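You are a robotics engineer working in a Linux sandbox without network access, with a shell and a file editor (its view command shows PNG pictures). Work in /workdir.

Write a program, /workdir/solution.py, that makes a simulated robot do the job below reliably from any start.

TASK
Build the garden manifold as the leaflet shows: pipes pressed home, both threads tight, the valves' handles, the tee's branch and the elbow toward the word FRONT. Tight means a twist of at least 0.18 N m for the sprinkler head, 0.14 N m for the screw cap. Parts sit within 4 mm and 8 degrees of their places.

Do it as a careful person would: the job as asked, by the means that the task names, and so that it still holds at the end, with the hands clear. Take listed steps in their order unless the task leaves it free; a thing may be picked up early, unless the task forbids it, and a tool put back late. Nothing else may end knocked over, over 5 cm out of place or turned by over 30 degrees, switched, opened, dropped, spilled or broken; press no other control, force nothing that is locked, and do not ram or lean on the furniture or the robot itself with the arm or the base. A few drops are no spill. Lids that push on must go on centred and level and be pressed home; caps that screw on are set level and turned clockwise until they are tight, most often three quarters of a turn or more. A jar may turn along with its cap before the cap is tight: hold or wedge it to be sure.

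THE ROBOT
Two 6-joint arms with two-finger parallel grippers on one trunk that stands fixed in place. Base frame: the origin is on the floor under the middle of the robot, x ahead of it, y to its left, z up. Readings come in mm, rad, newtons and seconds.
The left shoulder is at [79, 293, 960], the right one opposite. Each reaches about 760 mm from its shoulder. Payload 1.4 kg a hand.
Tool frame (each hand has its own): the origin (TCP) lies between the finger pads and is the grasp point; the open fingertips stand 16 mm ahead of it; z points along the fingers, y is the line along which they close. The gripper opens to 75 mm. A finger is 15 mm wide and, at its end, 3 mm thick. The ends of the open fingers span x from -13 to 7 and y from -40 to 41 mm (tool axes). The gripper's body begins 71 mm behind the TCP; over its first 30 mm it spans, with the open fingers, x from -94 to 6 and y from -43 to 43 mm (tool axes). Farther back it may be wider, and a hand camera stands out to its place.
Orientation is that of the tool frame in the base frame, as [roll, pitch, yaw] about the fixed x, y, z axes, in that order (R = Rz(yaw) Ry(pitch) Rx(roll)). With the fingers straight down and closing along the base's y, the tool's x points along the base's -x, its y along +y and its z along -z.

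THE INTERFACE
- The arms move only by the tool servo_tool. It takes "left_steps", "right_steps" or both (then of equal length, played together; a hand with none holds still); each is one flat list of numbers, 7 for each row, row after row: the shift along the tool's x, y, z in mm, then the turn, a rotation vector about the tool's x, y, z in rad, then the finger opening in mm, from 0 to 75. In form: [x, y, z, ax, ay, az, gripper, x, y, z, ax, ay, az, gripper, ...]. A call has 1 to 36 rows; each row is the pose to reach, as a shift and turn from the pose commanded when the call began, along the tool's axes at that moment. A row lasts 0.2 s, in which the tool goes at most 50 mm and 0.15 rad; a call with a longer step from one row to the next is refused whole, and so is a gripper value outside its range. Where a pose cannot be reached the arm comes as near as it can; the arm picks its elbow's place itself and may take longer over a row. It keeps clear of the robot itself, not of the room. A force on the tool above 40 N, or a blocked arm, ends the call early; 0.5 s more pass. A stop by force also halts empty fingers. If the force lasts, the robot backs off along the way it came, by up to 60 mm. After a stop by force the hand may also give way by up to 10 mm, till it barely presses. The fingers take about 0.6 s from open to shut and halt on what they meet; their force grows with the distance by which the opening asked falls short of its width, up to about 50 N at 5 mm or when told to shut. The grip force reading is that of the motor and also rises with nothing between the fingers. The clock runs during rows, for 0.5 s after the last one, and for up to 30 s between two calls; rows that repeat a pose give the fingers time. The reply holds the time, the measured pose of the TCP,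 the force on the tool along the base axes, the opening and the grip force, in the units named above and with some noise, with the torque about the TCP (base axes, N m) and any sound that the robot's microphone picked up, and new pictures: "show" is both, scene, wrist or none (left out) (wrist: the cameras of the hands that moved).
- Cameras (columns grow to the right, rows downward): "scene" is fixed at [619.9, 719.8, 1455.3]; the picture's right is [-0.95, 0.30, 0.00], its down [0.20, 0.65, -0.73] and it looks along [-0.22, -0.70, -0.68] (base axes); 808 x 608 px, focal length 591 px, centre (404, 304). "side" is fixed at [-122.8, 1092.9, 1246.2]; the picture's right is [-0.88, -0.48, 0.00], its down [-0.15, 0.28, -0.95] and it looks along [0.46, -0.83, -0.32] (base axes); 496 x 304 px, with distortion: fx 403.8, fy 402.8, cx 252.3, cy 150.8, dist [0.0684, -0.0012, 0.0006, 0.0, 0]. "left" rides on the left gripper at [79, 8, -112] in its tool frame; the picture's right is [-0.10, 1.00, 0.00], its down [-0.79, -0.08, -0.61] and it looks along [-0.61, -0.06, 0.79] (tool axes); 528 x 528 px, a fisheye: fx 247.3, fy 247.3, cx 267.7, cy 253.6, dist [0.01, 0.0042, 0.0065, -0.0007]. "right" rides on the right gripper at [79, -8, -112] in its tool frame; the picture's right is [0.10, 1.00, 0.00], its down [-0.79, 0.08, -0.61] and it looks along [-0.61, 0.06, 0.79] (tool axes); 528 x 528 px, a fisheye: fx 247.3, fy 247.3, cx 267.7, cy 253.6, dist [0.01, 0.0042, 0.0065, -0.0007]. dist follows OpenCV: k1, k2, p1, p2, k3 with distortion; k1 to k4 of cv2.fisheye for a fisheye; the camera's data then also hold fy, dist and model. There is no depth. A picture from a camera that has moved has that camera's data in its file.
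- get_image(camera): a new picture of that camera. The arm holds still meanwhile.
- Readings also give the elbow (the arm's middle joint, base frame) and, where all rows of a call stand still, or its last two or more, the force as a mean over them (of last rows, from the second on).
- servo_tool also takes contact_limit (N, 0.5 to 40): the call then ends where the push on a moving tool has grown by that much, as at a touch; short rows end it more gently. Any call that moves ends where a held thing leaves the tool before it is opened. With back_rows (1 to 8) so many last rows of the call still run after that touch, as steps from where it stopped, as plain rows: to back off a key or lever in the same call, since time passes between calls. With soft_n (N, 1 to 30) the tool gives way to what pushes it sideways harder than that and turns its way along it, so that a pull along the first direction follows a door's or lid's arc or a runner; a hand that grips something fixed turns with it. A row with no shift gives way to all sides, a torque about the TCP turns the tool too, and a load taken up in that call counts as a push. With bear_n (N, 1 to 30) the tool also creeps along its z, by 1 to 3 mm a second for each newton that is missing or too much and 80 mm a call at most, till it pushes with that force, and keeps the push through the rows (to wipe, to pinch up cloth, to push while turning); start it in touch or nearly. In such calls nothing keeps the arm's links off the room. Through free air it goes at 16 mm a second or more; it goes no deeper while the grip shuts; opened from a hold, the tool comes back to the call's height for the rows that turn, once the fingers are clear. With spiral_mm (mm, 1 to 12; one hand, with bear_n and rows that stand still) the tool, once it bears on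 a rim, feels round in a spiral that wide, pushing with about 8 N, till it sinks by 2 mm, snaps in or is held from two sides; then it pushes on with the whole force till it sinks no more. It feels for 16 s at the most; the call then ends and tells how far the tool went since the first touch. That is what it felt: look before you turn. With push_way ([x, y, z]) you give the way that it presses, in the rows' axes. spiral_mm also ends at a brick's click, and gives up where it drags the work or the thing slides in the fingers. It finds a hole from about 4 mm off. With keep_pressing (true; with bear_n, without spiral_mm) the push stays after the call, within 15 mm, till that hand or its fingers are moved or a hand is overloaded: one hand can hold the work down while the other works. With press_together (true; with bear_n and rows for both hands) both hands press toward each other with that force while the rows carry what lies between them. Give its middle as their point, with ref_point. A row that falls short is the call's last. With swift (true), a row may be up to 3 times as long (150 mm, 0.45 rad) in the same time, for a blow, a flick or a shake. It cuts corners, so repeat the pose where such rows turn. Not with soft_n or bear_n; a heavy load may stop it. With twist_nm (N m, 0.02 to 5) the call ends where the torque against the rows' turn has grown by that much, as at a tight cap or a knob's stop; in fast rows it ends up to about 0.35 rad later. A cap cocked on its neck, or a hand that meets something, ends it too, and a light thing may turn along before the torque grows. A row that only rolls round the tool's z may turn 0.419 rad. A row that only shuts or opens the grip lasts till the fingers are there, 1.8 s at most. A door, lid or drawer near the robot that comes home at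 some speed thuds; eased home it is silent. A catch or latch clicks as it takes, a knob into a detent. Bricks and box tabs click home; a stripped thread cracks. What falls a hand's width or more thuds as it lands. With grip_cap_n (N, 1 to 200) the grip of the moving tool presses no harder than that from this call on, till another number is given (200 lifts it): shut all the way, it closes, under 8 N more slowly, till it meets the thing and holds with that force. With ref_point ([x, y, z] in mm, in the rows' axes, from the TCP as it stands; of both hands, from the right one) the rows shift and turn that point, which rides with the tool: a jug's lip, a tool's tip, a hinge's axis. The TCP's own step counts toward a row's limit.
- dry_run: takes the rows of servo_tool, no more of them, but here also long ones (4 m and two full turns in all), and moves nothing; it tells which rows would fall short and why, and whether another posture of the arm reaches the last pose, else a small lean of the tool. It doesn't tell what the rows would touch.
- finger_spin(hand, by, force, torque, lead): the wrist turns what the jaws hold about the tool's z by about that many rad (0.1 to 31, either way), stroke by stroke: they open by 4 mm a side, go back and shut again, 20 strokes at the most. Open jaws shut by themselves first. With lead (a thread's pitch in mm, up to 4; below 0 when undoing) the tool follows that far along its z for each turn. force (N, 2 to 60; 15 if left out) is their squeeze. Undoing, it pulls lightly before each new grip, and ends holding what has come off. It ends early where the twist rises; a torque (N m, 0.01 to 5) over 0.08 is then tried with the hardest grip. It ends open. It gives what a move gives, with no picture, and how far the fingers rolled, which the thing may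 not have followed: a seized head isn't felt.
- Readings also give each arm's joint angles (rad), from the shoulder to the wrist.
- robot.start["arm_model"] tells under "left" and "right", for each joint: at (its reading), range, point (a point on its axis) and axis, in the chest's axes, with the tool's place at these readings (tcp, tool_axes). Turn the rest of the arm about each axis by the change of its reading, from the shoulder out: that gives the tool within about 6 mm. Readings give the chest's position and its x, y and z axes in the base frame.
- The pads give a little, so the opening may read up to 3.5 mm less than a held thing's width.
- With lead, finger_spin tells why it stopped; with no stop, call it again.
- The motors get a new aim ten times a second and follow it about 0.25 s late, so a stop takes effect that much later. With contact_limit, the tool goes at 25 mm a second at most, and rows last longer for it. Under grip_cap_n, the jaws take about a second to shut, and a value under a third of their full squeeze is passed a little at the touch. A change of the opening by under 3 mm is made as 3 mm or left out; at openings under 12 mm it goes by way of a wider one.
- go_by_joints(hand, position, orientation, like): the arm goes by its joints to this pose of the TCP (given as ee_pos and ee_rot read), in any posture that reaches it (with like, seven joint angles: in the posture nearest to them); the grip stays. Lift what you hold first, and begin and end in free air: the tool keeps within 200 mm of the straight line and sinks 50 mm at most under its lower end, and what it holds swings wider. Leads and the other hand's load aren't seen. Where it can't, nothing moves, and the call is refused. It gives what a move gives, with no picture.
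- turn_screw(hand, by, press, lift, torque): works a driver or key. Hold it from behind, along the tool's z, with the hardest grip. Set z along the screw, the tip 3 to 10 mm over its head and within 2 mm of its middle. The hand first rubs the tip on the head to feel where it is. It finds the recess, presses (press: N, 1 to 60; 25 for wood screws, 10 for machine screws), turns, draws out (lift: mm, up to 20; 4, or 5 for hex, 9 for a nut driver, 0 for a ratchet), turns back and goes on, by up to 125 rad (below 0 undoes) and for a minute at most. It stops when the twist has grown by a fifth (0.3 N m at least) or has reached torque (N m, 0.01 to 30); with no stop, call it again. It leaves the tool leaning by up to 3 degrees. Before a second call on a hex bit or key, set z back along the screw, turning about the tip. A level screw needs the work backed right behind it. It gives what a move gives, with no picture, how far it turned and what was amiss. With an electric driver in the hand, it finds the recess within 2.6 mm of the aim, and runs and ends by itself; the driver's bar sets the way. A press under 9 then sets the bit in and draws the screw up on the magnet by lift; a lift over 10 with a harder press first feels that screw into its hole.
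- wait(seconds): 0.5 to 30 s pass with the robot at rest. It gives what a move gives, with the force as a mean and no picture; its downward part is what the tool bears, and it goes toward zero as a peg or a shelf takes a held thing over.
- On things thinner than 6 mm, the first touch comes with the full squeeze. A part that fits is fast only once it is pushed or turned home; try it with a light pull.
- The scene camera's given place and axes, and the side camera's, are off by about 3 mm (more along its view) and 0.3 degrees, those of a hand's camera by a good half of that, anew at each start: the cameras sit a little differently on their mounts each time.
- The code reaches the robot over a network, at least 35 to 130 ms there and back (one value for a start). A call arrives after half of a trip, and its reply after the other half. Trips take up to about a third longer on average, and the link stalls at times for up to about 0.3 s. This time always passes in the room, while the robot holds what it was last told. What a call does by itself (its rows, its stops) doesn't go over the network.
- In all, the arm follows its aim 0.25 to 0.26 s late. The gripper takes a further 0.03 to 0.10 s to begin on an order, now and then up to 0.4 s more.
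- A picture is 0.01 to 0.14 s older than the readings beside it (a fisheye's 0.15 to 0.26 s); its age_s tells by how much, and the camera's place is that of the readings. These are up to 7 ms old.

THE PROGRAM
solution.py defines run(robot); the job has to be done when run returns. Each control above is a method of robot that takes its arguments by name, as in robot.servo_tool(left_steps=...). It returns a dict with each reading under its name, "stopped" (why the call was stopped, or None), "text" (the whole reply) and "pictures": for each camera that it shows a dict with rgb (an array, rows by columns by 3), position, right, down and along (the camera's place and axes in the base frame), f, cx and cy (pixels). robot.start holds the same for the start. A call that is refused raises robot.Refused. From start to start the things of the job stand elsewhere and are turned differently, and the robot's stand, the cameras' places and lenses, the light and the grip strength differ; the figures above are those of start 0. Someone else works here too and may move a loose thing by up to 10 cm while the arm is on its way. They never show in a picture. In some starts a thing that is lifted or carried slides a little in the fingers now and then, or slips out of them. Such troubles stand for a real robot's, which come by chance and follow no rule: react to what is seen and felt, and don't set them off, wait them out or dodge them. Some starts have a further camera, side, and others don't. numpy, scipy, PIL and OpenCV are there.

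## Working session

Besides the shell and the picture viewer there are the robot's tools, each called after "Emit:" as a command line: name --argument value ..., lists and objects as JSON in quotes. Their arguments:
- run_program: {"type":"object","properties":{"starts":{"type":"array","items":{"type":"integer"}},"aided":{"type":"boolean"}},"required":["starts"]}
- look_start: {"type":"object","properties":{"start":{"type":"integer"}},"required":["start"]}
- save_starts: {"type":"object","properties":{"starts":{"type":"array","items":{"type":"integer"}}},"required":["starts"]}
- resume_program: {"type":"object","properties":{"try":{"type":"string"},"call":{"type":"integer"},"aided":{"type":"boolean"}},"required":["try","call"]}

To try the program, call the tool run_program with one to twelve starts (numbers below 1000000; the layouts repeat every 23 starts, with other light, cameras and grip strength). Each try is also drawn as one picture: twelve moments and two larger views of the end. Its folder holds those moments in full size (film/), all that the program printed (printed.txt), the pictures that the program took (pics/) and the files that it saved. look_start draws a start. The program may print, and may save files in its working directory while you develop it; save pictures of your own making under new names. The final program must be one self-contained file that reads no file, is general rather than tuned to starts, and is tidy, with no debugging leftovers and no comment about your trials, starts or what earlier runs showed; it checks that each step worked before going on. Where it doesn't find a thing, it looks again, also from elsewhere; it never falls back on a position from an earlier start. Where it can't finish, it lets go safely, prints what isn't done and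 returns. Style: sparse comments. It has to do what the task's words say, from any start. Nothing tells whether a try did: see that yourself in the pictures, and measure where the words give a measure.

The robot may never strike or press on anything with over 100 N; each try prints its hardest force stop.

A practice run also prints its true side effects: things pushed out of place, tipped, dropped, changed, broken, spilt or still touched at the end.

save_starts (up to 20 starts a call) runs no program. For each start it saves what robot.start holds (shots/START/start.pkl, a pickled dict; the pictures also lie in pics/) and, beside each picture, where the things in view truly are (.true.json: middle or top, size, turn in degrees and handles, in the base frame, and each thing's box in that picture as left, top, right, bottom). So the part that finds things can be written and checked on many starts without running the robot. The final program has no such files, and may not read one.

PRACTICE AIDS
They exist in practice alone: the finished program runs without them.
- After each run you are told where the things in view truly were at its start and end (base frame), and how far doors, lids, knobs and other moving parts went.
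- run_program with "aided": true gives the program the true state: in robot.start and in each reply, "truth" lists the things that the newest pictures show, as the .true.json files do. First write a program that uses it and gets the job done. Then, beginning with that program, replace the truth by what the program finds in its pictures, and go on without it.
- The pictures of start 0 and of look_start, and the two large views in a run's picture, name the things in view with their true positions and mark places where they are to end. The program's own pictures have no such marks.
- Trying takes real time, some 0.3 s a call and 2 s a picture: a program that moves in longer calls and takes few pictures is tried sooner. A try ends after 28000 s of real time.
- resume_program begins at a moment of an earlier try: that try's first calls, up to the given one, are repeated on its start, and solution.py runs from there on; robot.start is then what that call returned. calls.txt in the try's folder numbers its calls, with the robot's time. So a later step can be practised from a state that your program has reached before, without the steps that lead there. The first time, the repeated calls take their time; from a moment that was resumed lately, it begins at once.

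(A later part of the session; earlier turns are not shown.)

```bash
cd /workdir && cat src/m_cell.py src/n_routes.py src/o_joints.py
```

```text
# ---------------------------------------------------------------- the work place: moving about and looking

FITTINGS = ['screw cap', 'adaptor', 'blue valve', 'red valve', 'tee', 'washer', 'sprinkler head', 'hose tail', 'elbow',
            'stop end']
PIPES = ['long pipe'] * 2 + ['short pipe'] * 2 + ['stub pipe'] * 3
GAZE = np.array([-0.17, 0, 0.985])


def around(point, half):
    return np.array([point[:2] - half, point[:2] + half])


class Cell:
    """Both arms and all that is known of the things before them."""

    def __init__(self, robot):
        self.world = World()
        self.arms = [Arm(robot, self.world, hand) for hand in SIDES]
        self.parts = [Body(name, SHAPES[name], np.eye(4)) for name in FITTINGS + PIPES]
        self.slabs = {name: Body(name, SHAPES[name], np.eye(4)) for name in SLABS}
        self.header, self.zones, self.spots, self.parked = self.slabs['header'], [], [], set()
        self.table, self.last_seen = np.array([[230.0, -650], [680, 650]]), {}

    def other(self, arm):
        return self.arms[arm is self.arms[0]]

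    def held(self, arm):
        return next((part for part in self.parts if part.holder is arm), None)

    def loose(self):
        return [part for part in self.parts if part in self.world.bodies and not part.holder]

    def obstacles(self, *but):
        return [body for body in self.world.bodies if body not in but and not isinstance(body.holder, Arm)] + self.zones

    def load(self, arm, opening=None):
        """Balls that cover the hand and what it holds."""
        part = self.held(arm)
        if part:
            return np.vstack([hand_balls(arm.gap), carried(inverse(arm.T) @ part.T, kind_of(part.name).skin)])
        return np.vstack([hand_balls(arm.gap), hand_balls(opening or arm.gap)])

    def travel(self, arm, T, opening=None, look=False, alone=True):
        """Takes the tool to T by a clear way; the other arm first makes room if this one is to be alone."""
        if alone:
            self.park(self.other(arm))
        goal, margin = arm.joints(T)
        if margin < 0:
            raise Trouble('out of reach of the %s arm' % arm.hand)
        obstacles = self.obstacles() + [self.other(arm).hand_body()]
        path = path_to(arm, goal, self.load(arm, opening), obstacles, self.table[0, 0] + 25 if self.held(arm) else 0)
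        self.parked.discard(arm)
        if not arm.follow(path, opening=opening, look=look):
            raise Trouble('the %s arm was stopped on its way' % arm.hand)

    def park(self, arm):
        if arm not in self.parked:
            self.travel(arm, pose([270, 450 * SIDES[arm.hand], 1030]) @ leaning(0, 10 * DEG), alone=False)
            self.parked.add(arm)

    def lookout(self, arm, point, swing, tilt, distance):
        """A pose from which the hand's camera has the point in plain view, if there is one."""
        far, tilts = (a.ravel() for a in np.meshgrid(distance + np.arange(0, 150, 20), tilt + np.arange(0, 0.8, 0.08),
                                                     indexing='ij'))
        T = leaning(bearing(arm, point) + swing, tilts)
        T = shifted(T, point - far[:, None] * (T[:, :3, :3] @ GAZE) - (T @ arm.mount)[:, :3, 3])
        q, margin = arm.joints(T)
        obstacles = self.obstacles() + [self.other(arm).hand_body()]
        for k in np.flatnonzero(margin > 0.1):
            if room(arm, q[k:k + 1], self.load(arm, OPEN), obstacles) > 16:
                return T[k]

    def look_at(self, shots):
        """Pictures of places, each given as point, swing, tilt and distance."""
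        taken = []
        for point, *how in shots:
            for arm in sorted(self.arms, key=lambda arm: norm(point - shoulder(arm.hand))):
                T = self.lookout(arm, point, *how)
                if T is not None:
                    self.travel(arm, T, None if self.held(arm) else OPEN, look=True, alone=point[1] * SIDES[arm.hand] < 150)
                    base = min((b for b in self.slabs.values() if b in self.world.bodies), key=lambda b: norm(b.centre - point))
                    taken.append((arm.view, base, inverse(base.T)))
                    break
        return [view.moved(base.T @ then) for view, base, then in taken]

    def sight(self, arm, body, seen):
        """Takes in a board or the header as found in the arm's last picture."""
        if body not in self.world.bodies:
            flat = pose([*seen.T[:2, 3], TABLE_Z]) @ turn(2, np.arctan2(seen.T[1, 0], seen.T[0, 0]))
            self.world.put(body, flat, spread((60, 60, 0.3), (0.15, 0.15, 20)))
        self.world.measure(arm, body, seen.T)
        self.world.observe(arm, arm.view)

    def find_boards(self):
        names = ['pipe board', 'fittings board']
        for x, y, z in ((370, 330, 1000), (350, 400, 1030), (400, 280, 1020), (320, 350, 980)):
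            seen = []
            for arm in self.arms:
                side = SIDES[arm.hand]
                self.travel(arm, pose([x, y * side, z]) @ leaning(0, 10 * DEG), OPEN, look=True, alone=False)
                seen.append([find_slab(name, arm.view, around(np.array([470, 370 * side]), 170), 10, 3.5) for name in names])
            pair = max([seen[0][0], seen[1][1]], [seen[0][1], seen[1][0]], key=lambda pair: sum(b.sureness for b in pair))
            if min(board.sureness for board in pair) > 0.5:
                break
        else:
            raise Trouble('the two boards were not found')
        for arm, board in zip(self.arms, pair):
            self.sight(arm, self.slabs[board.name], board)
        left, right = (self.slabs[board.name].T[:3, 3] for board in pair)
        self.table = np.array([[(left[0] + right[0]) / 2 - 168, right[1] - 185], [(left[0] + right[0]) / 2 + 160, left[1] + 190]])
        self.zones = surroundings(left, right)

    def find_header(self):
        """Finds the header with each hand in turn, and free spots on the table before it."""
        area = np.array([[self.table[0, 0] + 80, -150], [self.table[1, 0] - 40, 170]])
        if self.header.slots is not None:
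            area = around(self.header.T[:3, 3], 110)
        manifold = [part for part in self.parts if part.storey()]
        self.zones.append(Body('room', Shape(box(area[:, 0], area[:, 1] + [-170, 170], (TABLE_Z, self.summit()), UNKNOWN)), np.eye(4)))
        self.world.bodies = [body for body in self.world.bodies if body not in manifold + [self.header]]
        try:
            for arm in self.arms:
                for swing in (0.5, 0.2, 0.8):
                    T = self.lookout(arm, np.r_[area.mean(0), TABLE_Z], swing * SIDES[arm.hand], 0.3, 340)
                    if T is not None:
                        self.travel(arm, T, None if self.held(arm) else OPEN, look=True)
                        seen = find_slab('header', arm.view, area, 5, 1.5)
                        if seen.sureness > 0.35 and (self.header not in self.world.bodies or seen.T[:3, 0] @ self.header.T[:3, 0] > 0):
                            self.sight(arm, self.header, seen)
                            self.spots = self.spots or self.free_spots(arm.view)
                            break
        finally:
            self.zones.pop()
            self.world.bodies += manifold
            self.world.refresh()
        if self.header not in self.world.bodies:
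            raise Trouble('the header was not found')

    def summit(self):
        return max([TABLE_Z + 95] + [apply(p.T, p.shape.points)[:, 2].max() for p in self.parts if isinstance(p.holder, Body)])

    def free_spots(self, view):
        ring = np.array([(x, y, 0) for x in range(-30, 31, 10) for y in range(-30, 31, 10)])
        spots = [np.array([x, y, TABLE_Z]) for x in self.table[0, 0] + np.array([45, 85, 130]) for y in range(-140, 211, 70)]
        return [spot for spot in spots if view.inside(view.project(spot + ring)).all()
                and np.mean(view.palette.suits(sample(view.rgb, view.project(spot + ring)), TABLE) > 0.03) > 0.8]

    def search(self, parts, area):
        """Looks for these parts within the area, and closer at those it is not sure of; returns the ones not found."""
        parts, area, inspected = list(parts), np.clip(area, *self.table), []
        for part in parts:
            self.world.forget(part)
        top = TABLE_Z + BOARD_TOP + 2 * max(part.shape.half.max() for part in parts)
        self.zones.append(Body('room', Shape(box(*area.T, (TABLE_Z, top), UNKNOWN)), np.eye(4)))
        try:
            xs, ys = (np.linspace(low, high, 2 * max(2, round((high - low) / 140)) + 1)[1::2] for low, high in area.T)
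            views = self.look_at([(np.array([x, y, TABLE_Z + 20]), 0.3 * (-1) ** (i + j), 0.1 + 0.2 * (x > xs[0]), 200)
                                  for j, y in enumerate(ys) for i, x in enumerate(xs[::(-1) ** j])])
            for _ in range(5):
                doubtful = []
                for body in find([part.name for part in parts], views, self.world.bodies, area):
                    plain = body.T[2, 2] > 0.99 and body.T[2, 3] > TABLE_Z + 5 and body.sureness > 0.25
                    if plain or (body.sureness > 0.1 and any(norm(body.centre - point) < 30 for point in inspected)):
                        part = next(part for part in parts if part.name == body.name)
                        self.world.put(part, body.T, about_middle(body, spread((1.5, 1.5, 0.7), (2, 2, 3))))
                        parts.remove(part)
                    elif all(norm(body.centre - point) >= 30 for point in inspected):
                        doubtful.append(body.centre)
                if not doubtful:
                    break
                inspected += doubtful
                views += self.look_at([(point, swing, 0.45, 160) for point in doubtful for swing in (-0.8, 0.8)])
        finally:
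            self.zones.pop()
        return parts

    def search_boards(self):
        for name, names in (('pipe board', PIPES), ('fittings board', FITTINGS)):
            board = self.slabs[name]
            half = np.abs(board.T[:2, :2]) @ board.shape.half[:2] + (45, 85)
            self.search([part for part in self.parts if part.name in names and not part.holder], around(board.T[:3, 3], half))


# ---------------------------------------------------------------- routes of a part from hand to hand

BACK, LIFT, HOP = 32.0, 30.0, 1.5
SPINS = turn(2, np.radians(EVERY_SPIN))
TIPS = np.array([(*corner, 0) for corner in FINGER[[0, 1, 2]]] + PALM + CAMERA)


class Grips:
    """The grips to choose from; the last may be one that a hand has already."""

    def __init__(self, part):
        kind, self.part = kind_of(part.name), part
        self.tools, self.widths, self.costs = kind.grips, kind.widths, kind.costs
        self.slack = np.full(len(self.costs), 1.5 * (part.name == 'washer'))
        if isinstance(part.holder, Arm):
            self.tools = np.vstack([self.tools, [inverse(part.T) @ part.holder.T]])
            self.widths, self.costs = np.r_[self.widths, part.holder.gap + 1], np.r_[self.costs, np.inf]
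            self.slack = np.r_[self.slack, self.slack[0] + 1]


class Station:
    """A place for a part, with the cost of holding it there by each arm, in each pose, with each grip."""

    def __init__(self, cell, grips, poses, lift=LIFT, work=0.0, extra=0.0):
        self.cell, self.grips, self.poses, self.lift, self.work, self.extra = cell, grips, poses, lift, work, extra
        self.tools = poses[:, None] @ grips.tools
        self.cost = np.full((2,) + self.tools.shape[:2], np.inf)
        self.play = np.zeros(self.cost.shape)
        up = self.tools[..., 2, :]
        lowest = (up[..., :3] @ TIPS[:, :3].T - TIPS[:, 3]).min(-1) + up[..., 3]
        fair = (lowest > TABLE_Z - 2) & (np.abs(up[..., 1]) < 0.75) & (up[..., 2] < -0.15)
        tools, costs = self.tools[fair], np.broadcast_to(grips.costs, fair.shape)[fair]
        tilt = np.arccos(np.clip(-tools[:, 2, 2], -1, 1))
        for cost, arm in zip(self.cost, cell.arms):
            q, margins = arm.joints(np.array([tools, tools @ pose([0, 0, -BACK]), shifted(tools, lift * UP)]))
            margin, reach = margins.min(0) + 0.04 * np.isinf(costs), norm(tools[:, :2, 3] - shoulder(arm.hand)[:2])
            cost[fair] = np.where(margin > 0.06, 0.04 / np.maximum(margin, 0.06) + 0.1 * q[0, :, 4] ** 2 + 0.04 * q[0, :, 5] ** 2
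                                  + (0.3 + 0.5 * work) * tilt ** 2 + 0.5 * tools[:, 2, 1] ** 2
                                  + (0.2 + 0.8 * work) * (reach / 600) ** 4, np.inf)
        self.best = self.cost.min(1)

    def charge(self, cost):
        self.cost += cost
        self.best = self.cost.min(1)

    def check(self, side, k, grip):
        """Adds the cost of tight room to one choice; returns whether that had been done before."""
        if self.play[side, k, grip]:
            return True
        arm, tool, width = self.cell.arms[side], self.tools[k, grip], self.grips.widths[grip]
        obstacles = self.cell.obstacles(self.grips.part)
        backed = tool @ pose(np.outer([0, -0.2, -0.5, -1], BACK * UP))
        raised = shifted(tool, np.outer([0.5, 1], self.lift * UP))
        q = arm.joints(np.vstack([backed, raised]))[0]
        wide = min(room(arm, q, np.array(PALM + WRIST + CAMERA), obstacles).min() - 3,
                   clearance(carried(raised, finger_balls(width)), obstacles).min() + 2)
        options = []
        for play, cost in ((PLAY, 0.0), (PLAY / 2, 0.4)):
            fingers = carried(backed, finger_balls(width + play))
            gap = min(wide, clearance(fingers, obstacles).min()) + 1.5 * self.grips.slack[grip]
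            options.append((cost + 0.8 * np.exp(-gap / 3) if gap > 0.5 else np.inf, play))
        cost, self.play[side, k, grip] = min(options)
        self.cost[side, k, grip] += cost
        self.best[side, grip] = self.cost[side, :, grip].min()
        return False

    def choose(self, side, grip):
        return side, self.cost[side, :, grip].argmin(), grip


def cheapest(stations):
    """The least cost of holding a part in one and the same way at all these stations, and that way."""
    while True:
        costs = sum(station.cost for station in stations) + stations[0].grips.costs
        choice = np.unravel_index(costs.argmin(), costs.shape)
        if np.isinf(costs[choice]) or all([station.check(*choice) for station in stations]):
            return costs[choice], choice


def widest_sweep(station):
    """The arm, first pose, grip and number of poses with which a part is best turned clockwise."""
    while True:
        gain = 1 - 0.3 * (station.cost + station.grips.costs)
        sums = np.cumsum([np.roll(gain, count, 1) for count in range(12)], 0)
        count, side, k, grip = np.unravel_index(sums.argmax(), sums.shape)
        if np.isinf(sums.max()):
            raise Trouble('no way to turn the ' + station.grips.part.name)
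        if all([station.check(side, k - back, grip) for back in range(count + 1)]):
            return side, k, grip, count + 1


def resting_stations(cell, grips):
    """Stations on the free spots of the table."""
    name, stations = grips.part.name, []
    kind, ways, obstacles = kind_of(name), RESTS[name][0], cell.obstacles(grips.part)
    for spot, (way, T) in product(cell.spots, zip(ways, resting(name, ways))):
        steady = way == STANDING or HOLDS[name][0] == 1
        yaws = np.arange(0, 360 / (HOLDS[name][0] if way == STANDING else 1 + (name in REVERSIBLE)), 30)
        poses = shifted(turn(2, yaws * DEG) @ T, spot)
        gaps = clearance(carried(poses, kind.skin), obstacles, -np.inf)
        for U in poses[(gaps > 20) & (apply(poses, kind.skin[:, :3])[..., 0].min(1) > cell.table[0, 0] + 22)]:
            stations.append(Station(cell, grips, U @ kind.alike, extra=HOP + 0.8 * (not steady)))
    return stations


def plan(cell, part, goal):
    """The cheapest route to the goal: its cost, and for each station on it the arm, the pose and the grip."""
    grips, kind, holder = Grips(part), kind_of(part.name), part.holder
    end = Station(cell, grips, goal.seat() @ SPINS, goal.depth + 14, 1.0)
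    if HOLDS[part.name][0] == 1:
        end.charge(np.array([0.7 * (spin > 0) + 0.5 * abs(wrap(spin * DEG)) for spin in EVERY_SPIN])[:, None])
    start = None if holder else Station(cell, grips, kind.squared(part.T) @ kind.alike)
    rests = None
    for _ in range(4000):
        togo, via = end.best, np.full(end.best.shape, -1)
        if rests:
            there = np.array([rest.best for rest in rests])
            for _ in range(3):
                onward = (there + grips.costs + togo).min((1, 2)) + [rest.extra for rest in rests]
                through = there + onward[:, None, None]
                via, togo = np.where(through.min(0) < togo, through.argmin(0), via), np.minimum(through.min(0), togo)
        route, station = [], start
        choice = (cell.arms.index(holder), len(grips.costs) - 1) if holder else None
        cost = togo[choice] if holder else (start.best + grips.costs + togo).min()
        if rests is None and cost > HOP + 1.2:
            rests = resting_stations(cell, grips)
            continue
        while station is not end and np.isfinite(cost):
            if station:
                choice = np.unravel_index((station.best + grips.costs + togo).argmin(), togo.shape)
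                route.append((station, station.choose(*choice)))
            station = end if via[choice] < 0 else rests[via[choice]]
            route.append((station, station.choose(*choice)))
        if all([station.check(*choice) for station, choice in route]):
            return cost, route
    return np.inf, []


# ---------------------------------------------------------------- the leaflet

# the parts in the order of fitting, each with its outlet, counted from the brass end
LEAFLET = [('screw cap', 4), ('long pipe', 0), ('short pipe', 1), ('short pipe', 2), ('long pipe', 3),
           ('adaptor', 0), ('blue valve', 1), ('red valve', 2), ('tee', 3), ('washer', 0), ('sprinkler head', 0),
           ('stub pipe', 1), ('stub pipe', 2), ('stub pipe', 3), ('hose tail', 1), ('elbow', 2), ('stop end', 3)]
# how far a part goes past the mouth of what takes it
DEPTHS = {'screw cap': 11.8, 'washer': 13.7, 'sprinkler head': 10.7}


class Goal:
    """Where a part belongs: on the header's outlet or on the part of the goal below it."""

    def __init__(self, header, name, outlet, below):
        self.header, self.name, self.below, self.depth = header, name, below, DEPTHS.get(name, 22.3)
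        self.mouth = ((0, 0, 2 * SHAPES[below.name].half[2]) if below
                      else (OUTLETS[outlet], 0, 93.1 if outlet == 4 else SOCKET_TOP))
        self.part, self.done = None, False

    @property
    def parent(self):
        return self.below.part if self.below else self.header

    def seat(self):
        return pose(apply(self.parent.T, self.mouth), self.header.T[:3, :3]) @ pose(-self.depth * UP)

    def miss(self, part):
        """The place of the part's foot from the mouth."""
        return part.T[:3, 3] - apply(self.parent.T, self.mouth)

    def askew(self, part):
        """How far a part that has a front is turned from FRONT."""
        x, y, _ = self.header.T[:3, :3].T @ part.T[:3, 0]
        return np.arctan2(y, x) * (HOLDS[part.name][0] == 1)
```

```bash
cd /workdir && cat src/p_hands.py src/q_fit.py src/r_job.py
```

```text
# ---------------------------------------------------------------- taking, carrying and setting down

SURE, SQUASH = 0.1, 1.5
SLIDE = spread((0.7, 0.3, 0.7), (0.7, 2, 0.7))


class Hands(Cell):
    """Moves one part at a time, watching it with the camera of the hand that has it."""

    def sureness(self, arm, body):
        total, length = evidence(body, [arm.view], [other for other in self.world.bodies if other is not body])
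        return total / (length + 40)

    def move(self, arm, *poses, **options):
        if not arm.go(*poses, **options):
            raise Trouble('the %s arm was stopped' % arm.hand)

    def close_in(self, arm, aim, tolerance):
        """Goes to a pose that is worked out anew after each look."""
        for _ in range(3):
            self.move(arm, aim(), pace=12, look=True)
            if norm(offset(arm.T, aim())[:3]) < tolerance:
                break

    def in_hand(self, arm, part, covariance):
        """A covariance about the TCP as one of the held part."""
        A = about(-apply(inverse(arm.T), part.T[:3, 3]))
        return A @ covariance @ A.T

    def grasp(self, arm, part, grip, width):
        """Shuts the fingers on the part, which centres it between them."""
        miss = offset(inverse(arm.T) @ part.T @ grip, np.eye(4))
        soft = part.name == 'washer'
        arm.hold(width - SQUASH if soft else 0, rows=1)
        arm.hold()
        if not soft and not -4.5 < arm.gap - width < 2.5:
            self.let_go(arm, width + PLAY)
            raise Trouble('the fingers missed the ' + part.name)
        arm.width = arm.gap
        part.T = arm.T @ nudged(np.eye(4), miss * [1, 0, 1, 0, 1, 0]) @ inverse(grip)
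        self.world.put(part, part.T, self.in_hand(arm, part, spread((1, 0.7, 1), (1.5, 2, 1.5))), arm)

    def grab(self, part, station, side, k, g):
        arm, grip, width = self.arms[side], station.grips.tools[g], station.grips.widths[g]
        self.world.put(part, station.poses[k], about_middle(part, spread((2, 2, 0.8), (2, 2, 3))), part.holder)
        self.travel(arm, part.T @ grip @ pose([0, 0, -BACK]), width + station.play[side, k, g], look=True)
        if self.sureness(arm, part) < SURE:
            self.mislay(part)
            raise Trouble('the %s is not where it was' % part.name)
        self.move(arm, part.T @ grip @ pose([0, 0, -12]), pace=12, look=True)
        self.close_in(arm, lambda: part.T @ grip, 1.2)
        self.grasp(arm, part, grip, width)

    def take(self, part, station, side, k, g):
        self.grab(part, station, side, k, g)
        self.move(part.holder, shifted(part.holder.T, LIFT * UP), pace=10)
        self.watch(part.holder)

    def mislay(self, part):
        self.last_seen[part] = part.centre
        self.world.forget(part)

    def watch(self, arm):
        """Makes sure how the part sits between the fingers, where it may have slid."""
        part = self.held(arm)
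        self.world.doubt(part, self.in_hand(arm, part, SLIDE))
        expected = inverse(arm.T) @ part.T
        arm.look()
        if arm.gap > arm.width - 6 and self.sureness(arm, part) < 3 * SURE:
            self.regain(arm, part, expected)
        if arm.gap <= arm.width - 6 or self.sureness(arm, part) < SURE:
            self.mislay(part)
            raise Trouble('the %s has slipped from the fingers' % part.name)

    def regain(self, arm, part, expected):
        """Looks for the part in all the ways in which it could be between the fingers."""
        poses = arm.T @ turn(1, np.radians(np.arange(-90, 91, 6))) @ expected
        shifts = np.array([(x, 0, z) for x in range(-24, 25, 2) for z in range(-24, 25, 2)]) @ arm.T[:3, :3].T
        scores = templates_of(part.name).scores(Clues(arm.view, []), poses, np.array([shifts] * len(poses)))
        others, options = [body for body in self.world.bodies if body is not part], [part]
        pads = carried(arm.T, finger_balls(arm.gap) - [0, 0, 4, 0])
        for k in np.argsort(-scores.max(1))[:8]:
            body = Body(part.name, part.shape, shifted(poses[k], shifts[scores[k].argmax()]))
            refine(body, [arm.view], others, spread(1.5, 3))
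            if abs(clearance(pads, [body])) < 2.5:
                options.append(body)
        best = max(options, key=lambda body: evidence(body, [arm.view], others)[0] + 20 * (body is part))
        if best is not part:
            self.world.put(part, best.T, self.in_hand(arm, best, 2 * SLIDE), arm)
            self.world.observe(arm, arm.view)

    def let_go(self, arm, opening, back=BACK):
        """Opens the fingers and draws them back."""
        arm.hold(min(opening, OPEN), rows=1)
        if back:
            arm.go(arm.T @ pose([0, 0, -back]), pace=12, look=True)

    def set_down(self, part, station, side, k, g):
        arm = self.arms[side]

        def aim(height):
            return shifted(station.poses[k], height * UP) @ inverse(part.T) @ arm.T

        self.travel(arm, aim(LIFT))
        self.watch(arm)
        self.move(arm, aim(6), pace=12, look=True)
        arm.touch(aim(-3))
        self.world.put(part, station.poses[k], about_middle(part, spread((2, 2, 0.5), (2, 2, 4))))
        self.let_go(arm, arm.gap + station.play[side, k, g])


# ---------------------------------------------------------------- putting a part in its place and making it fast

NUDGE = spread((1.2, 1.2, 0.05), (0.15, 0.15, 0.3))
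ASIDE = np.stack(np.meshgrid(*[np.arange(-4, 4.1, 0.25)] * 2), -1)
TIGHT = 0.42


def spun(T, point, angles):
    return pose(point) @ turn(2, angles) @ pose(-point) @ T


class Fitter(Hands):

    def review(self, arm, goal):
        """Looks at the part and at the header, both of which a touch may have shifted."""
        self.world.doubt(self.header, NUDGE)
        self.watch(arm)
        if self.sureness(arm, goal.parent) < SURE and self.sureness(arm, self.header) < SURE:
            self.mislay(self.header)
            raise Trouble('the header is not where it was')

    def enter(self, goal, part, side, k):
        """Taps the part onto its mouth, each time where the mouth is then likeliest to be, till it goes in."""
        arm = self.arms[side]

        def aim(height, aside=(0, 0)):
            return shifted(goal.seat() @ SPINS[k], [*aside, goal.depth + height]) @ inverse(part.T) @ arm.T

        self.travel(arm, aim(24))
        creep = 0.5 * unit(part.centre - shoulder(arm.hand))[:2]
        for _ in range(5):
            self.review(arm, goal)
            for height in (14, 7):
                self.move(arm, aim(height), pace=6, look=True)
            belief = (1 + dot(ASIDE, ASIDE)) ** -2
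            for _ in range(4):
                aside = ASIDE.reshape(-1, 2)[cv2.GaussianBlur(belief, (0, 0), 3).argmax()]
                self.move(arm, aim(3, aside - creep), pace=3)
                arm.touch(aim(-5, aside - creep))
                *landed, height = goal.miss(part)
                if height < -3.2 and norm(landed) < 4:
                    goal.part = part
                    return
                belief *= 1 - 0.85 * np.exp(-dot(ASIDE - landed, ASIDE - landed))
                creep += 0.3 * np.clip(landed - aside, -1.5, 1.5)
                self.move(arm, shifted(arm.T, (4 - height) * UP), pace=3)
            self.move(arm, aim(20), pace=6)
        raise Trouble('the %s does not go into its place' % part.name)

    def leave(self, goal, T=None, back=BACK):
        """Lets go of the part, which stays on the manifold."""
        part = goal.part
        arm = part.holder
        self.world.put(part, part.T if T is None else T, spread((0.5, 0.5, 0.7), (1, 1, 2)), goal.parent)
        self.world.doubt(self.header, NUDGE)
        self.let_go(arm, arm.gap + PLAY, back)

    def sink(self, goal):
        """Lets the part slide down as far as it goes without force."""
        arm = goal.part.holder
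        arm.touch(shifted(arm.T, -(goal.miss(goal.part)[2] + goal.depth + 1) * UP))
        self.review(arm, goal)

    def turn_part(self, goal, angle, force=0.0, **options):
        arm = goal.part.holder
        angles = np.linspace(0, angle, int(abs(angle) / 0.08) + 2)[1:]
        return arm.touch(*spun(arm.T, goal.part.T[:3, 3], angles), force=force, pace=20, **options)

    def regrip(self, goal, angle):
        """Takes the part anew, in the best way to turn it by the angle and then press it."""
        part = goal.part
        if isinstance(part.holder, Arm):
            self.leave(goal)
        grips, poses = Grips(part), part.T @ kind_of(part.name).alike[:HOLDS[part.name][0]]
        stations = [Station(self, grips, poses @ turn(2, turned), 0, work) for turned, work in ((0, 0), (angle, 2))]
        self.grab(part, stations[0], *cheapest(stations)[1])

    def press_home(self, goal):
        part = goal.part
        if not isinstance(part.holder, Arm):
            self.regrip(goal, 0)
        arm = part.holder
        arm.sounds = ''
        self.sink(goal)
        for _ in range(6):
            askew = goal.askew(part)
            if abs(askew) < 2 * DEG:
                break
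            if abs(askew) > 8 * DEG:
                self.regrip(goal, -askew)
            self.turn_part(goal, -goal.askew(part))
            self.review(part.holder, goal)
        arm = part.holder
        q = arm.q
        for force in range(8, 45, 4):
            if 'snap' in arm.sounds:
                break
            arm.pulse(q, force)
        self.review(arm, goal)
        fast = 'snap' in arm.sounds
        self.leave(goal)
        if not fast:
            print('NOT SNAPPED', part.name)

    def screw_tight(self, goal):
        part = goal.part
        if isinstance(part.holder, Arm):
            arm = part.holder
            arm.touch(shifted(arm.T, -2 * UP), force=3)
            self.turn_part(goal, -0.2, 3)
            self.leave(goal)
        station = Station(self, Grips(part), part.T @ SPINS, 0, 0.5)
        side, k, grip, count = widest_sweep(station)
        arm, tool, width = self.arms[side], station.grips.tools[grip], station.grips.widths[grip]
        self.grab(part, station, side, k, grip)
        for _ in range(30):
            start = part.T
            tight = False
            if not self.turn_part(goal, -(count - 1) * 15 * DEG, 3, twist_nm=0.2):
                for _ in range(8):
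                    self.turn_part(goal, -0.08, 3)
                    tight = arm.torque[2] > TIGHT
                    if tight:
                        break
            arm.touch(arm.T)
            self.leave(goal, back=BACK * tight)
            if tight:
                return
            turned = offset(start, part.T)[5]
            self.move(arm, *spun(arm.T, part.T[:3, 3], np.linspace(0, turned, int(abs(turned) / 0.085) + 2)[1:]))
            self.world.put(part, pose(part.T[:3, 3], station.poses[k, :3, :3]), spread(1, (1, 1, 0.1)), goal.parent)
            self.close_in(arm, lambda: part.T @ tool, 1.5)
            self.grasp(arm, part, tool, width)
        raise Trouble('the %s does not get tight' % part.name)

    def drop_washer(self, goal):
        arm = goal.part.holder
        arm.look()
        arm.touch(shifted(arm.T, -4 * UP))
        arm.look()
        self.leave(goal, goal.seat())


# ---------------------------------------------------------------- the job

class Job(Fitter):

    def __init__(self, robot):
        super().__init__(robot)
        self.goals, tops = [], {}
        for name, outlet in LEAFLET:
            self.goals.append(Goal(self.header, name, outlet, tops.get(outlet)))
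            if name != 'washer':
                tops[outlet] = self.goals[-1]

    def advance(self, goal):
        """Takes a part that suits the goal one step nearer to it."""
        parts = [part for part in self.parts if isinstance(part.holder, Arm)]
        parts = parts or [part for part in self.loose() if part.name == goal.name]
        if not parts:
            return self.seek(goal.name)
        (_, route), part = min(((plan(self, part, goal), part) for part in parts), key=lambda option: option[0][0])
        if not route:
            raise Trouble('no way to bring the %s to its place' % goal.name)
        station, (side, k, grip) = route[0]
        if not part.holder:
            self.take(part, station, side, k, grip)
        elif station.work:
            self.enter(goal, part, side, k)
        else:
            self.set_down(part, station, side, k, grip)

    def seek(self, name):
        """Looks for a missing part where it was last seen, and then all over the table."""
        parts = [part for part in self.parts if part.name == name and part not in self.world.bodies]
        areas = [around(self.last_seen[part], 135) for part in parts if part in self.last_seen]
        (x0, y0), (x1, y1) = self.table
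        areas += [np.array([[x0, y], [x1, y + (y1 - y0) / 3]]) for y in np.linspace(y0, y1, 4)[:3]]
        for area in areas:
            if len(self.search(parts, area)) < len(parts):
                return
        raise Trouble('the %s was not found' % name)

    def recover(self):
        for arm in self.arms:
            if self.held(arm) and (arm.stopped or arm.gap < arm.width - 6):
                try:
                    self.watch(arm)
                except Trouble:
                    pass
            if not self.held(arm) and arm.opening < 35:
                arm.hold(45, rows=1)

    def install(self, goal):
        troubles = 0
        for _ in range(30):
            try:
                if self.header not in self.world.bodies:
                    self.find_header()
                if goal.part not in self.world.bodies:
                    goal.part = None
                    self.advance(goal)
                    continue
                return {'screw cap': self.screw_tight, 'sprinkler head': self.screw_tight,
                        'washer': self.drop_washer}.get(goal.name, self.press_home)(goal)
            except Trouble:
                troubles += 1
                if troubles > 5:
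                    raise
                self.recover()
        raise Trouble('the %s does not get to its place' % goal.name)

    def survey(self):
        self.find_boards()
        self.search_boards()
        self.find_header()

    def build(self):
        for goal in self.goals:
            if not goal.done:
                self.install(goal)
                goal.done = True

    def withdraw(self):
        for arm in self.arms:
            self.park(arm)


def run(robot):
    job = Job(robot)
    try:
        job.survey()
        job.build()
    except Trouble as trouble:
        print('Stopped: %s. Not fitted: %s.' % (trouble, ', '.join(goal.name for goal in job.goals if not goal.done)))
    job.withdraw()
```

```bash
cd /workdir && cat go.sh mk.sh harness.py trace.py x7.py pv.py ed.py; ls runs; ls v pics | head -40
```

```text
#!/bin/bash
# go.sh [run call] [extra.py..]: traced solution.py, resumed if run and call are given
if [[ "$1" =~ ^[0-9] ]]; then echo "RESUME=('/workdir/runs/$1',$2)" > v/resume.py; shift 2; else echo "RESUME=()" > v/resume.py; fi
./mk.sh harness.py v/resume.py "$@" trace.py
#!/bin/bash
# mk.sh experiment.py : solution.py = src + experiment
cat src/*.py > solution.py; for f in "$@"; do echo >> solution.py; echo >> solution.py; cat $f >> solution.py; done
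python -c "import ast;ast.parse(open('solution.py').read())"
import pickle,hashlib,glob,os,time,traceback,sys
np.set_printoptions(precision=2,suppress=True,linewidth=170)
def _strip(r):
    r=dict(r)
    if r.get('pictures'): r['pictures']={c:{**p,'rgb':hashlib.md5(np.ascontiguousarray(p['rgb']).tobytes()).hexdigest()} for c,p in r['pictures'].items()}
    return r
def load_tape(folder):
    log=pickle.load(open(folder+'/tape.pkl','rb'))
    if not os.path.exists(folder+'/hash.pkl'): pickle.dump({hashlib.md5(np.ascontiguousarray(cv2.imread(f)[:,:,::-1]).tobytes()).hexdigest():os.path.abspath(f) for f in glob.glob(folder+'/pics/*.png')},open(folder+'/hash.pkl','wb'))
    return log,pickle.load(open(folder+'/hash.pkl','rb'))
def _fill(r,files):
    r=dict(r)
    if r.get('pictures'): r['pictures']={c:{**p,'rgb':np.ascontiguousarray(cv2.imread(files[p['rgb']])[:,:,::-1])} for c,p in r['pictures'].items()}
    return r
class TapeEnd(BaseException): pass
class Tape:
    def __init__(self,robot,n=0):
        self.robot=robot; self.n=n; self.Refused=robot.Refused; self.start=self.last=robot.start; self.log={n:['start',{},_strip(robot.start)]}
    def __getattr__(self,name):
        if name.startswith('_'): raise AttributeError(name)
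        def call(**args):
            self.n+=1
            try: r=getattr(self.robot,name)(**args)
            except self.Refused as x: self.log[self.n]=[name,args,str(x)]; raise
            self.log[self.n]=[name,args,_strip(r)]; self.last=r; return r
        return call
    def save(self): pickle.dump(self.log,open('tape.pkl','wb'))
class _P(pickle.Pickler):
    def persistent_id(s,o):
        if isinstance(o,type) and globals().get(o.__name__) is o: return ('c',o.__name__)
        if isinstance(o,Shape):
            for n,v in SHAPES.items():
                if v is o: return ('s',n)
        if isinstance(o,Tape): return ('r',0)
        if isinstance(o,View): return ('v',0)
        if isinstance(o,Palette): return ('p',tuple(o.white))
def snapshot(job,f): _P(open(f,'wb')).dump(job)
def restore(f,robot=None):
    class U(pickle.Unpickler):
        def persistent_load(s,k): return {'c':lambda:globals()[k[1]],'s':lambda:SHAPES[k[1]],'r':lambda:robot,'v':lambda:None,'p':lambda:Palette(np.array(k[1]))}[k[0]]()
    return U(open(f,'rb')).load()
def said(r): return ' | '.join(l for l in r['text'].split('\n') if 'joints allow' not in l and not l.startswith(('left_','right_','clock','chest','truth','[','{',' ')))[:400]
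import sys
NAMES={'manifold header':'header','threaded adaptor':'adaptor','rubber washer':'washer','blue-handled stop valve':'blue valve','red-handled stop valve':'red valve','banded tee':'tee','spout elbow':'elbow'}
TR={'goal':None,'job':None,'tape':None,'part':None,'depth':0}
def _f(v,n=1): return '('+' '.join('%.*f'%(n,x) for x in v)+')'
def _truth(name,near=None):
    T=[t for t in TR['tape'].last.get('truth') or [] if NAMES.get(t['name'],t['name'])==name]
    if not T: return ''
    t=min(T,key=lambda t:norm(np.array(t['centre'])-near))
    return ' T%s t%s y%s'%(_f(np.array(t['centre'])-near),t['tilt'],t['yaw'])
def _wrap(cls,name,show=None):
    f=getattr(cls,name)
    def g(self,*a,**k):
        print('%s>%s #%d t=%.0f'%(' '*TR['depth'],name,TR['tape'].n,TR['tape'].last['clock']),show(self,*a,**k) if show else ''); TR['depth']+=1
        try: return f(self,*a,**k)
        except Trouble as e:
            if not hasattr(e,'told'): print('!!TROUBLE',name,TR['tape'].n,e); e.told=1
            raise
        finally: TR['depth']-=1
    setattr(cls,name,g)
def _set(key,v): TR[key]=v; return ''
def _how(c,part,st,side,k,g):
    T=st.poses[k]@st.grips.tools[g]; TR['part']=part
    return '%s %s at%s axis%s tilt%d reach%d grip%s cost%.1f play%d'%(part.name,'LR'[side],_f(st.poses[k][:3,3],0),_f(st.poses[k][:3,2]),np.degrees(np.arccos(-T[2,2])),norm(T[:2,3]-shoulder(c.arms[side].hand)[:2]),_f(st.grips.tools[g][:3,3],0),st.cost[side,k,g],st.play[side,k,g])
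_wrap(Job,'install',lambda s,g:_set('goal',g)+_set('job',s)+'== '+g.name)
_wrap(Job,'grab',_how); _wrap(Job,'set_down',_how)
for _n in ('find_boards','find_header','enter','press_home','screw_tight','drop_washer','regain','recover','seek','leave','regrip','withdraw'):
    if hasattr(Job,_n): _wrap(Job,_n)
_search=Job.search
def _s(self,parts,area):
    t=time.process_time(); print('>search',TR['tape'].n,[p.name for p in parts],np.array(area).round().tolist()); r=_search(self,parts,area)
    print('  searched %.0fs'%(time.process_time()-t),TR['tape'].n,'missing',[p.name for p in r],'; '.join('%s%s%s'%(p.name[:5],_f(p.centre,0),'' if p.T[2,2]>.99 else _f(p.T[:3,2])) for p in parts if p not in r)); return r
Job.search=_s
_find=find
def find(*a):
    r=_find(*a); print('   find',' '.join('%s%s%d'%(b.name[:5],_f(b.centre[:2],0),100*b.sureness) for b in r)); return r
_sure=Job.sureness
def _su(self,arm,b):
    r=_sure(self,arm,b); print('      sure %s %d'%(b.name,100*r)); return r
Job.sureness=_su
_send=Arm.send
def _sd(self,commands,passed=(),opening=None,look=False,**o):
    r=_send(self,commands,passed,opening,look,**o); tape=TR['tape']; fr=sys._getframe(1); names=[]
    while fr and len(names)<2:
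        if fr.f_code.co_name not in ('follow','go','move','hold','g','_sd','look','send'): names.append(fr.f_code.co_name+(str(fr.f_locals['force']) if fr.f_code.co_name=='pulse' else ''))
        fr=fr.f_back
    s='    %d%s %s g%.1f F%s Tz%.2f'%(tape.n,self.hand[0],'<'.join(names),self.gap,_f(self.force,0),self.torque[2]); p,g=TR['part'],TR['goal']
    if p is not None and g and p in self.world.bodies:
        m=g.miss(p)
        if norm(m)<60: s+=' miss'+_f(m)+' lean%.1f'%np.degrees(angle_between(p.T[:3,2],UP))+(' askew%.1f'%np.degrees(g.askew(p)) if HOLDS[p.name][0]==1 else '')
        if p.holder is self and look: s+=' hand'+_f(apply(inverse(self.T),p.centre))
        if look: s+=' s%d'%(100*self.support.get(p,(0,0))[0])+_truth(p.name,p.centre)
        if look and norm(m)<60: s+=' |%d'%(100*self.support.get(g.parent,(0,0))[0])+_truth('header',g.header.centre)
    if tape.last.get('heard'): s+=' HEARD %s'%tape.last['heard']
    if self.stopped: s+=' STOP '+str(self.stopped)[:110]
    print(s); return r
Arm.send=_sd
_obs=World.observe
def _ob(self,arm,view,*a,**k):
    r=_obs(self,arm,view,*a,**k); t=TR['tape']; t.log[t.n][3:]=[dict(hand=arm.hand,view=view.T,tool=arm.T,gap=arm.gap,white=arm.palette.white,bodies=[(b.name,b.T,b.holder is arm) for b in self.bodies])]; return r
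World.observe=_ob
def _snap(name):
    f=getattr(Job,name)
    def g(self,*a,**k): snapshot(self,'s%d.pkl'%TR['tape'].n); return f(self,*a,**k)
    setattr(Job,name,g)
for _n in ('advance','press_home','screw_tight','drop_washer'): _snap(_n)
if RESUME:
    def _init(self,robot):
        self.__dict__=restore('%s/s%d.pkl'%RESUME,robot).__dict__; TR['part']=next((p for p in self.parts if isinstance(p.holder,Arm)),None)
    Job.__init__=_init; Job.survey=lambda self:None
_build=Job.build
def _b(self):
    goals=self.goals; self.goals=goals[:globals().get('UPTO',99)]
    try: _build(self)
    finally: self.goals=goals; snapshot(self,'end.pkl')
Job.build=_b
_run=run
def run(robot):
    robot=TR['tape']=Tape(robot,*RESUME[1:]); out=sys.stdout; sys.stdout=open('out.txt','w',buffering=1); t=time.process_time()
    try: _run(robot)
    except TapeEnd: pass
    except Exception: traceback.print_exc(file=sys.stdout); print('CRASH',file=out)
    print('END calls',robot.n,'clock',robot.last['clock'],'cpu %.0f'%(time.process_time()-t)); sys.stdout=out; robot.save()
def _go(self):
    goal=next(g for g in self.goals if not g.done); TR['goal']=goal; part=goal.part
    self.sink(goal); self.regrip(goal,0); arm=part.holder; arm.sounds=''
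    def press(F,rows):
        q=arm.q; top=q+arm.lead(q,-F*UP); arm.send(np.vstack([np.linspace(arm.command,top,6)[1:],[top]*rows])); print('   mean',arm.robot.last.get(arm.hand+'_mean force'),arm.robot.last[arm.hand+'_ee_pos'])
        arm.send(np.linspace(arm.command,q+arm.lead(q,-2*UP),6)[1:],look=True)
    for F in (12,22,30,35):
        press(F,10)
        if 'snap' in arm.sounds: break
    for k in range(9):
        if 'snap' in arm.sounds: break
        self.turn_part(goal,-8*DEG); press(28,3)
    arm.touch(shifted(arm.T,8*UP),look=True)
    self.leave(goal)
Job.build=_go
Job.regain=lambda *a:None
# pv.py run call[,call..] [zoom half cx cy] : wrist pictures of these calls; O=0 leaves out the overlay
from dv2 import *
exec(open('/workdir/harness.py').read())
def folder(r): return glob.glob('/workdir/runs/'+r+'*')[0] if not os.path.exists('/workdir/runs/'+r) else '/workdir/runs/'+r
_pal={}
def look_of(log,files,n):
    while len(log[n])<4: n+=1
    e=log[n][3]; v=View(_fill(log[n][2],files)['pictures'][e['hand']]); v.T=e['view']; v.hands=[Body('hand',gripper(round(e['gap'])),e['tool'])]
    k=tuple(e['white']); v.palette=_pal[k]=_pal.get(k) or Palette(e['white']); B=[Body(m,SHAPES[m],T) for m,T,h in e['bodies']]
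    for b,(m,T,h) in zip(B,e['bodies']): b.held=h
    return n,v,B
def tile(ims,f='v/a.png',w=1100):
    k=max(1,min(len(ims),int(w/ims[0].shape[1]))); ims=ims+[ims[0]*0]*(-len(ims)%k); cv2.imwrite(f,np.vstack([np.hstack(ims[i:i+k]) for i in range(0,len(ims),k)]))
def crop(v,B,z,half,cx,cy,text=''):
    im=draw(v,Outline(v,B,B+v.hands) if B else None,z); cx,cy=np.clip([cx,cy],half,528-half); im=im[int(z*(cy-half)):,int(z*(cx-half)):][:int(2*z*half),:int(2*z*half)].copy(); cv2.putText(im,text,(3,14),0,.5,(0,0,255)); return im
if __name__=='__main__':
    log,files=load_tape(folder(sys.argv[1])); z,half,cx,cy=[float(x) for x in (sys.argv[3:]+['2','80','267','220'][len(sys.argv)-3:])]; ims=[]
    for n in map(int,sys.argv[2].split(',')):
        n,v,B=look_of(log,files,n); ims.append(crop(v,B*(os.environ.get('O')!='0'),z,half,cx,cy,str(n)))
    tile(ims)
def sub(f,a,b):
    f='/workdir/src/'+f if not f.startswith(('/','x','t')) else f
    s=open(f).read(); assert s.count(a)==1,(f,s.count(a),a); open(f,'w').write(s.replace(a,b))
def between(f,a,b,new):
    f='/workdir/src/'+f if not f.startswith(('/','x','t')) else f
    s=open(f).read(); i=s.index(a); j=s.index(b,i+1) if b else len(s); open(f,'w').write(s[:i]+new+s[j:])
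003_start0
004_start28
004_start30
005_start1
005_start2
006_start1
006_start12
006_start21
006_start28
006_start30
006_start39
007_start1
007_start28
007_start30
008_start46
008_start47
008_start48
008_start49
008_start50
008_start51
008_start52
008_start53
008_start54
008_start55
008_start56
008_start57
009_start33
009_start38
009_start58
009_start59
009_start60
009_start62
009_start63
009_start64
009_start65
009_start66
009_start67
009_start68
010_start55
010_start65
011_start65
012_start55
012_start60
013_start46
013_start47
013_start48
013_start50
013_start52
013_start54
013_start56
013_start59
013_start60
013_start63
014_start55
014_start60
015_start55
016_start60
017_start55
017_start60
018_start50
018_start53
018_start60
019_start55
019_start60
020_start55
020_start60
021_start55
021_start60
022_start55
022_start60
022_start63
022_start68
023_start63
pics:

v:
004_start28.png
004_start28_0.png
004_start28_1.png
004_start28_10.png
004_start28_11.png
004_start28_2.png
004_start28_3.png
004_start28_4.png
004_start28_5.png
004_start28_6.png
004_start28_7.png
004_start28_8.png
004_start28_9.png
004_start30.png
004_start30_0.png
004_start30_1.png
004_start30_10.png
004_start30_11.png
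004_start30_2.png
004_start30_3.png
004_start30_4.png
004_start30_5.png
004_start30_6.png
004_start30_7.png
004_start30_8.png
004_start30_9.png
a.png
b.png
c.png
found46.pkl
found47.pkl
found48.pkl
found49.pkl
found50.pkl
found51.pkl
found52.pkl
found53.pkl
```

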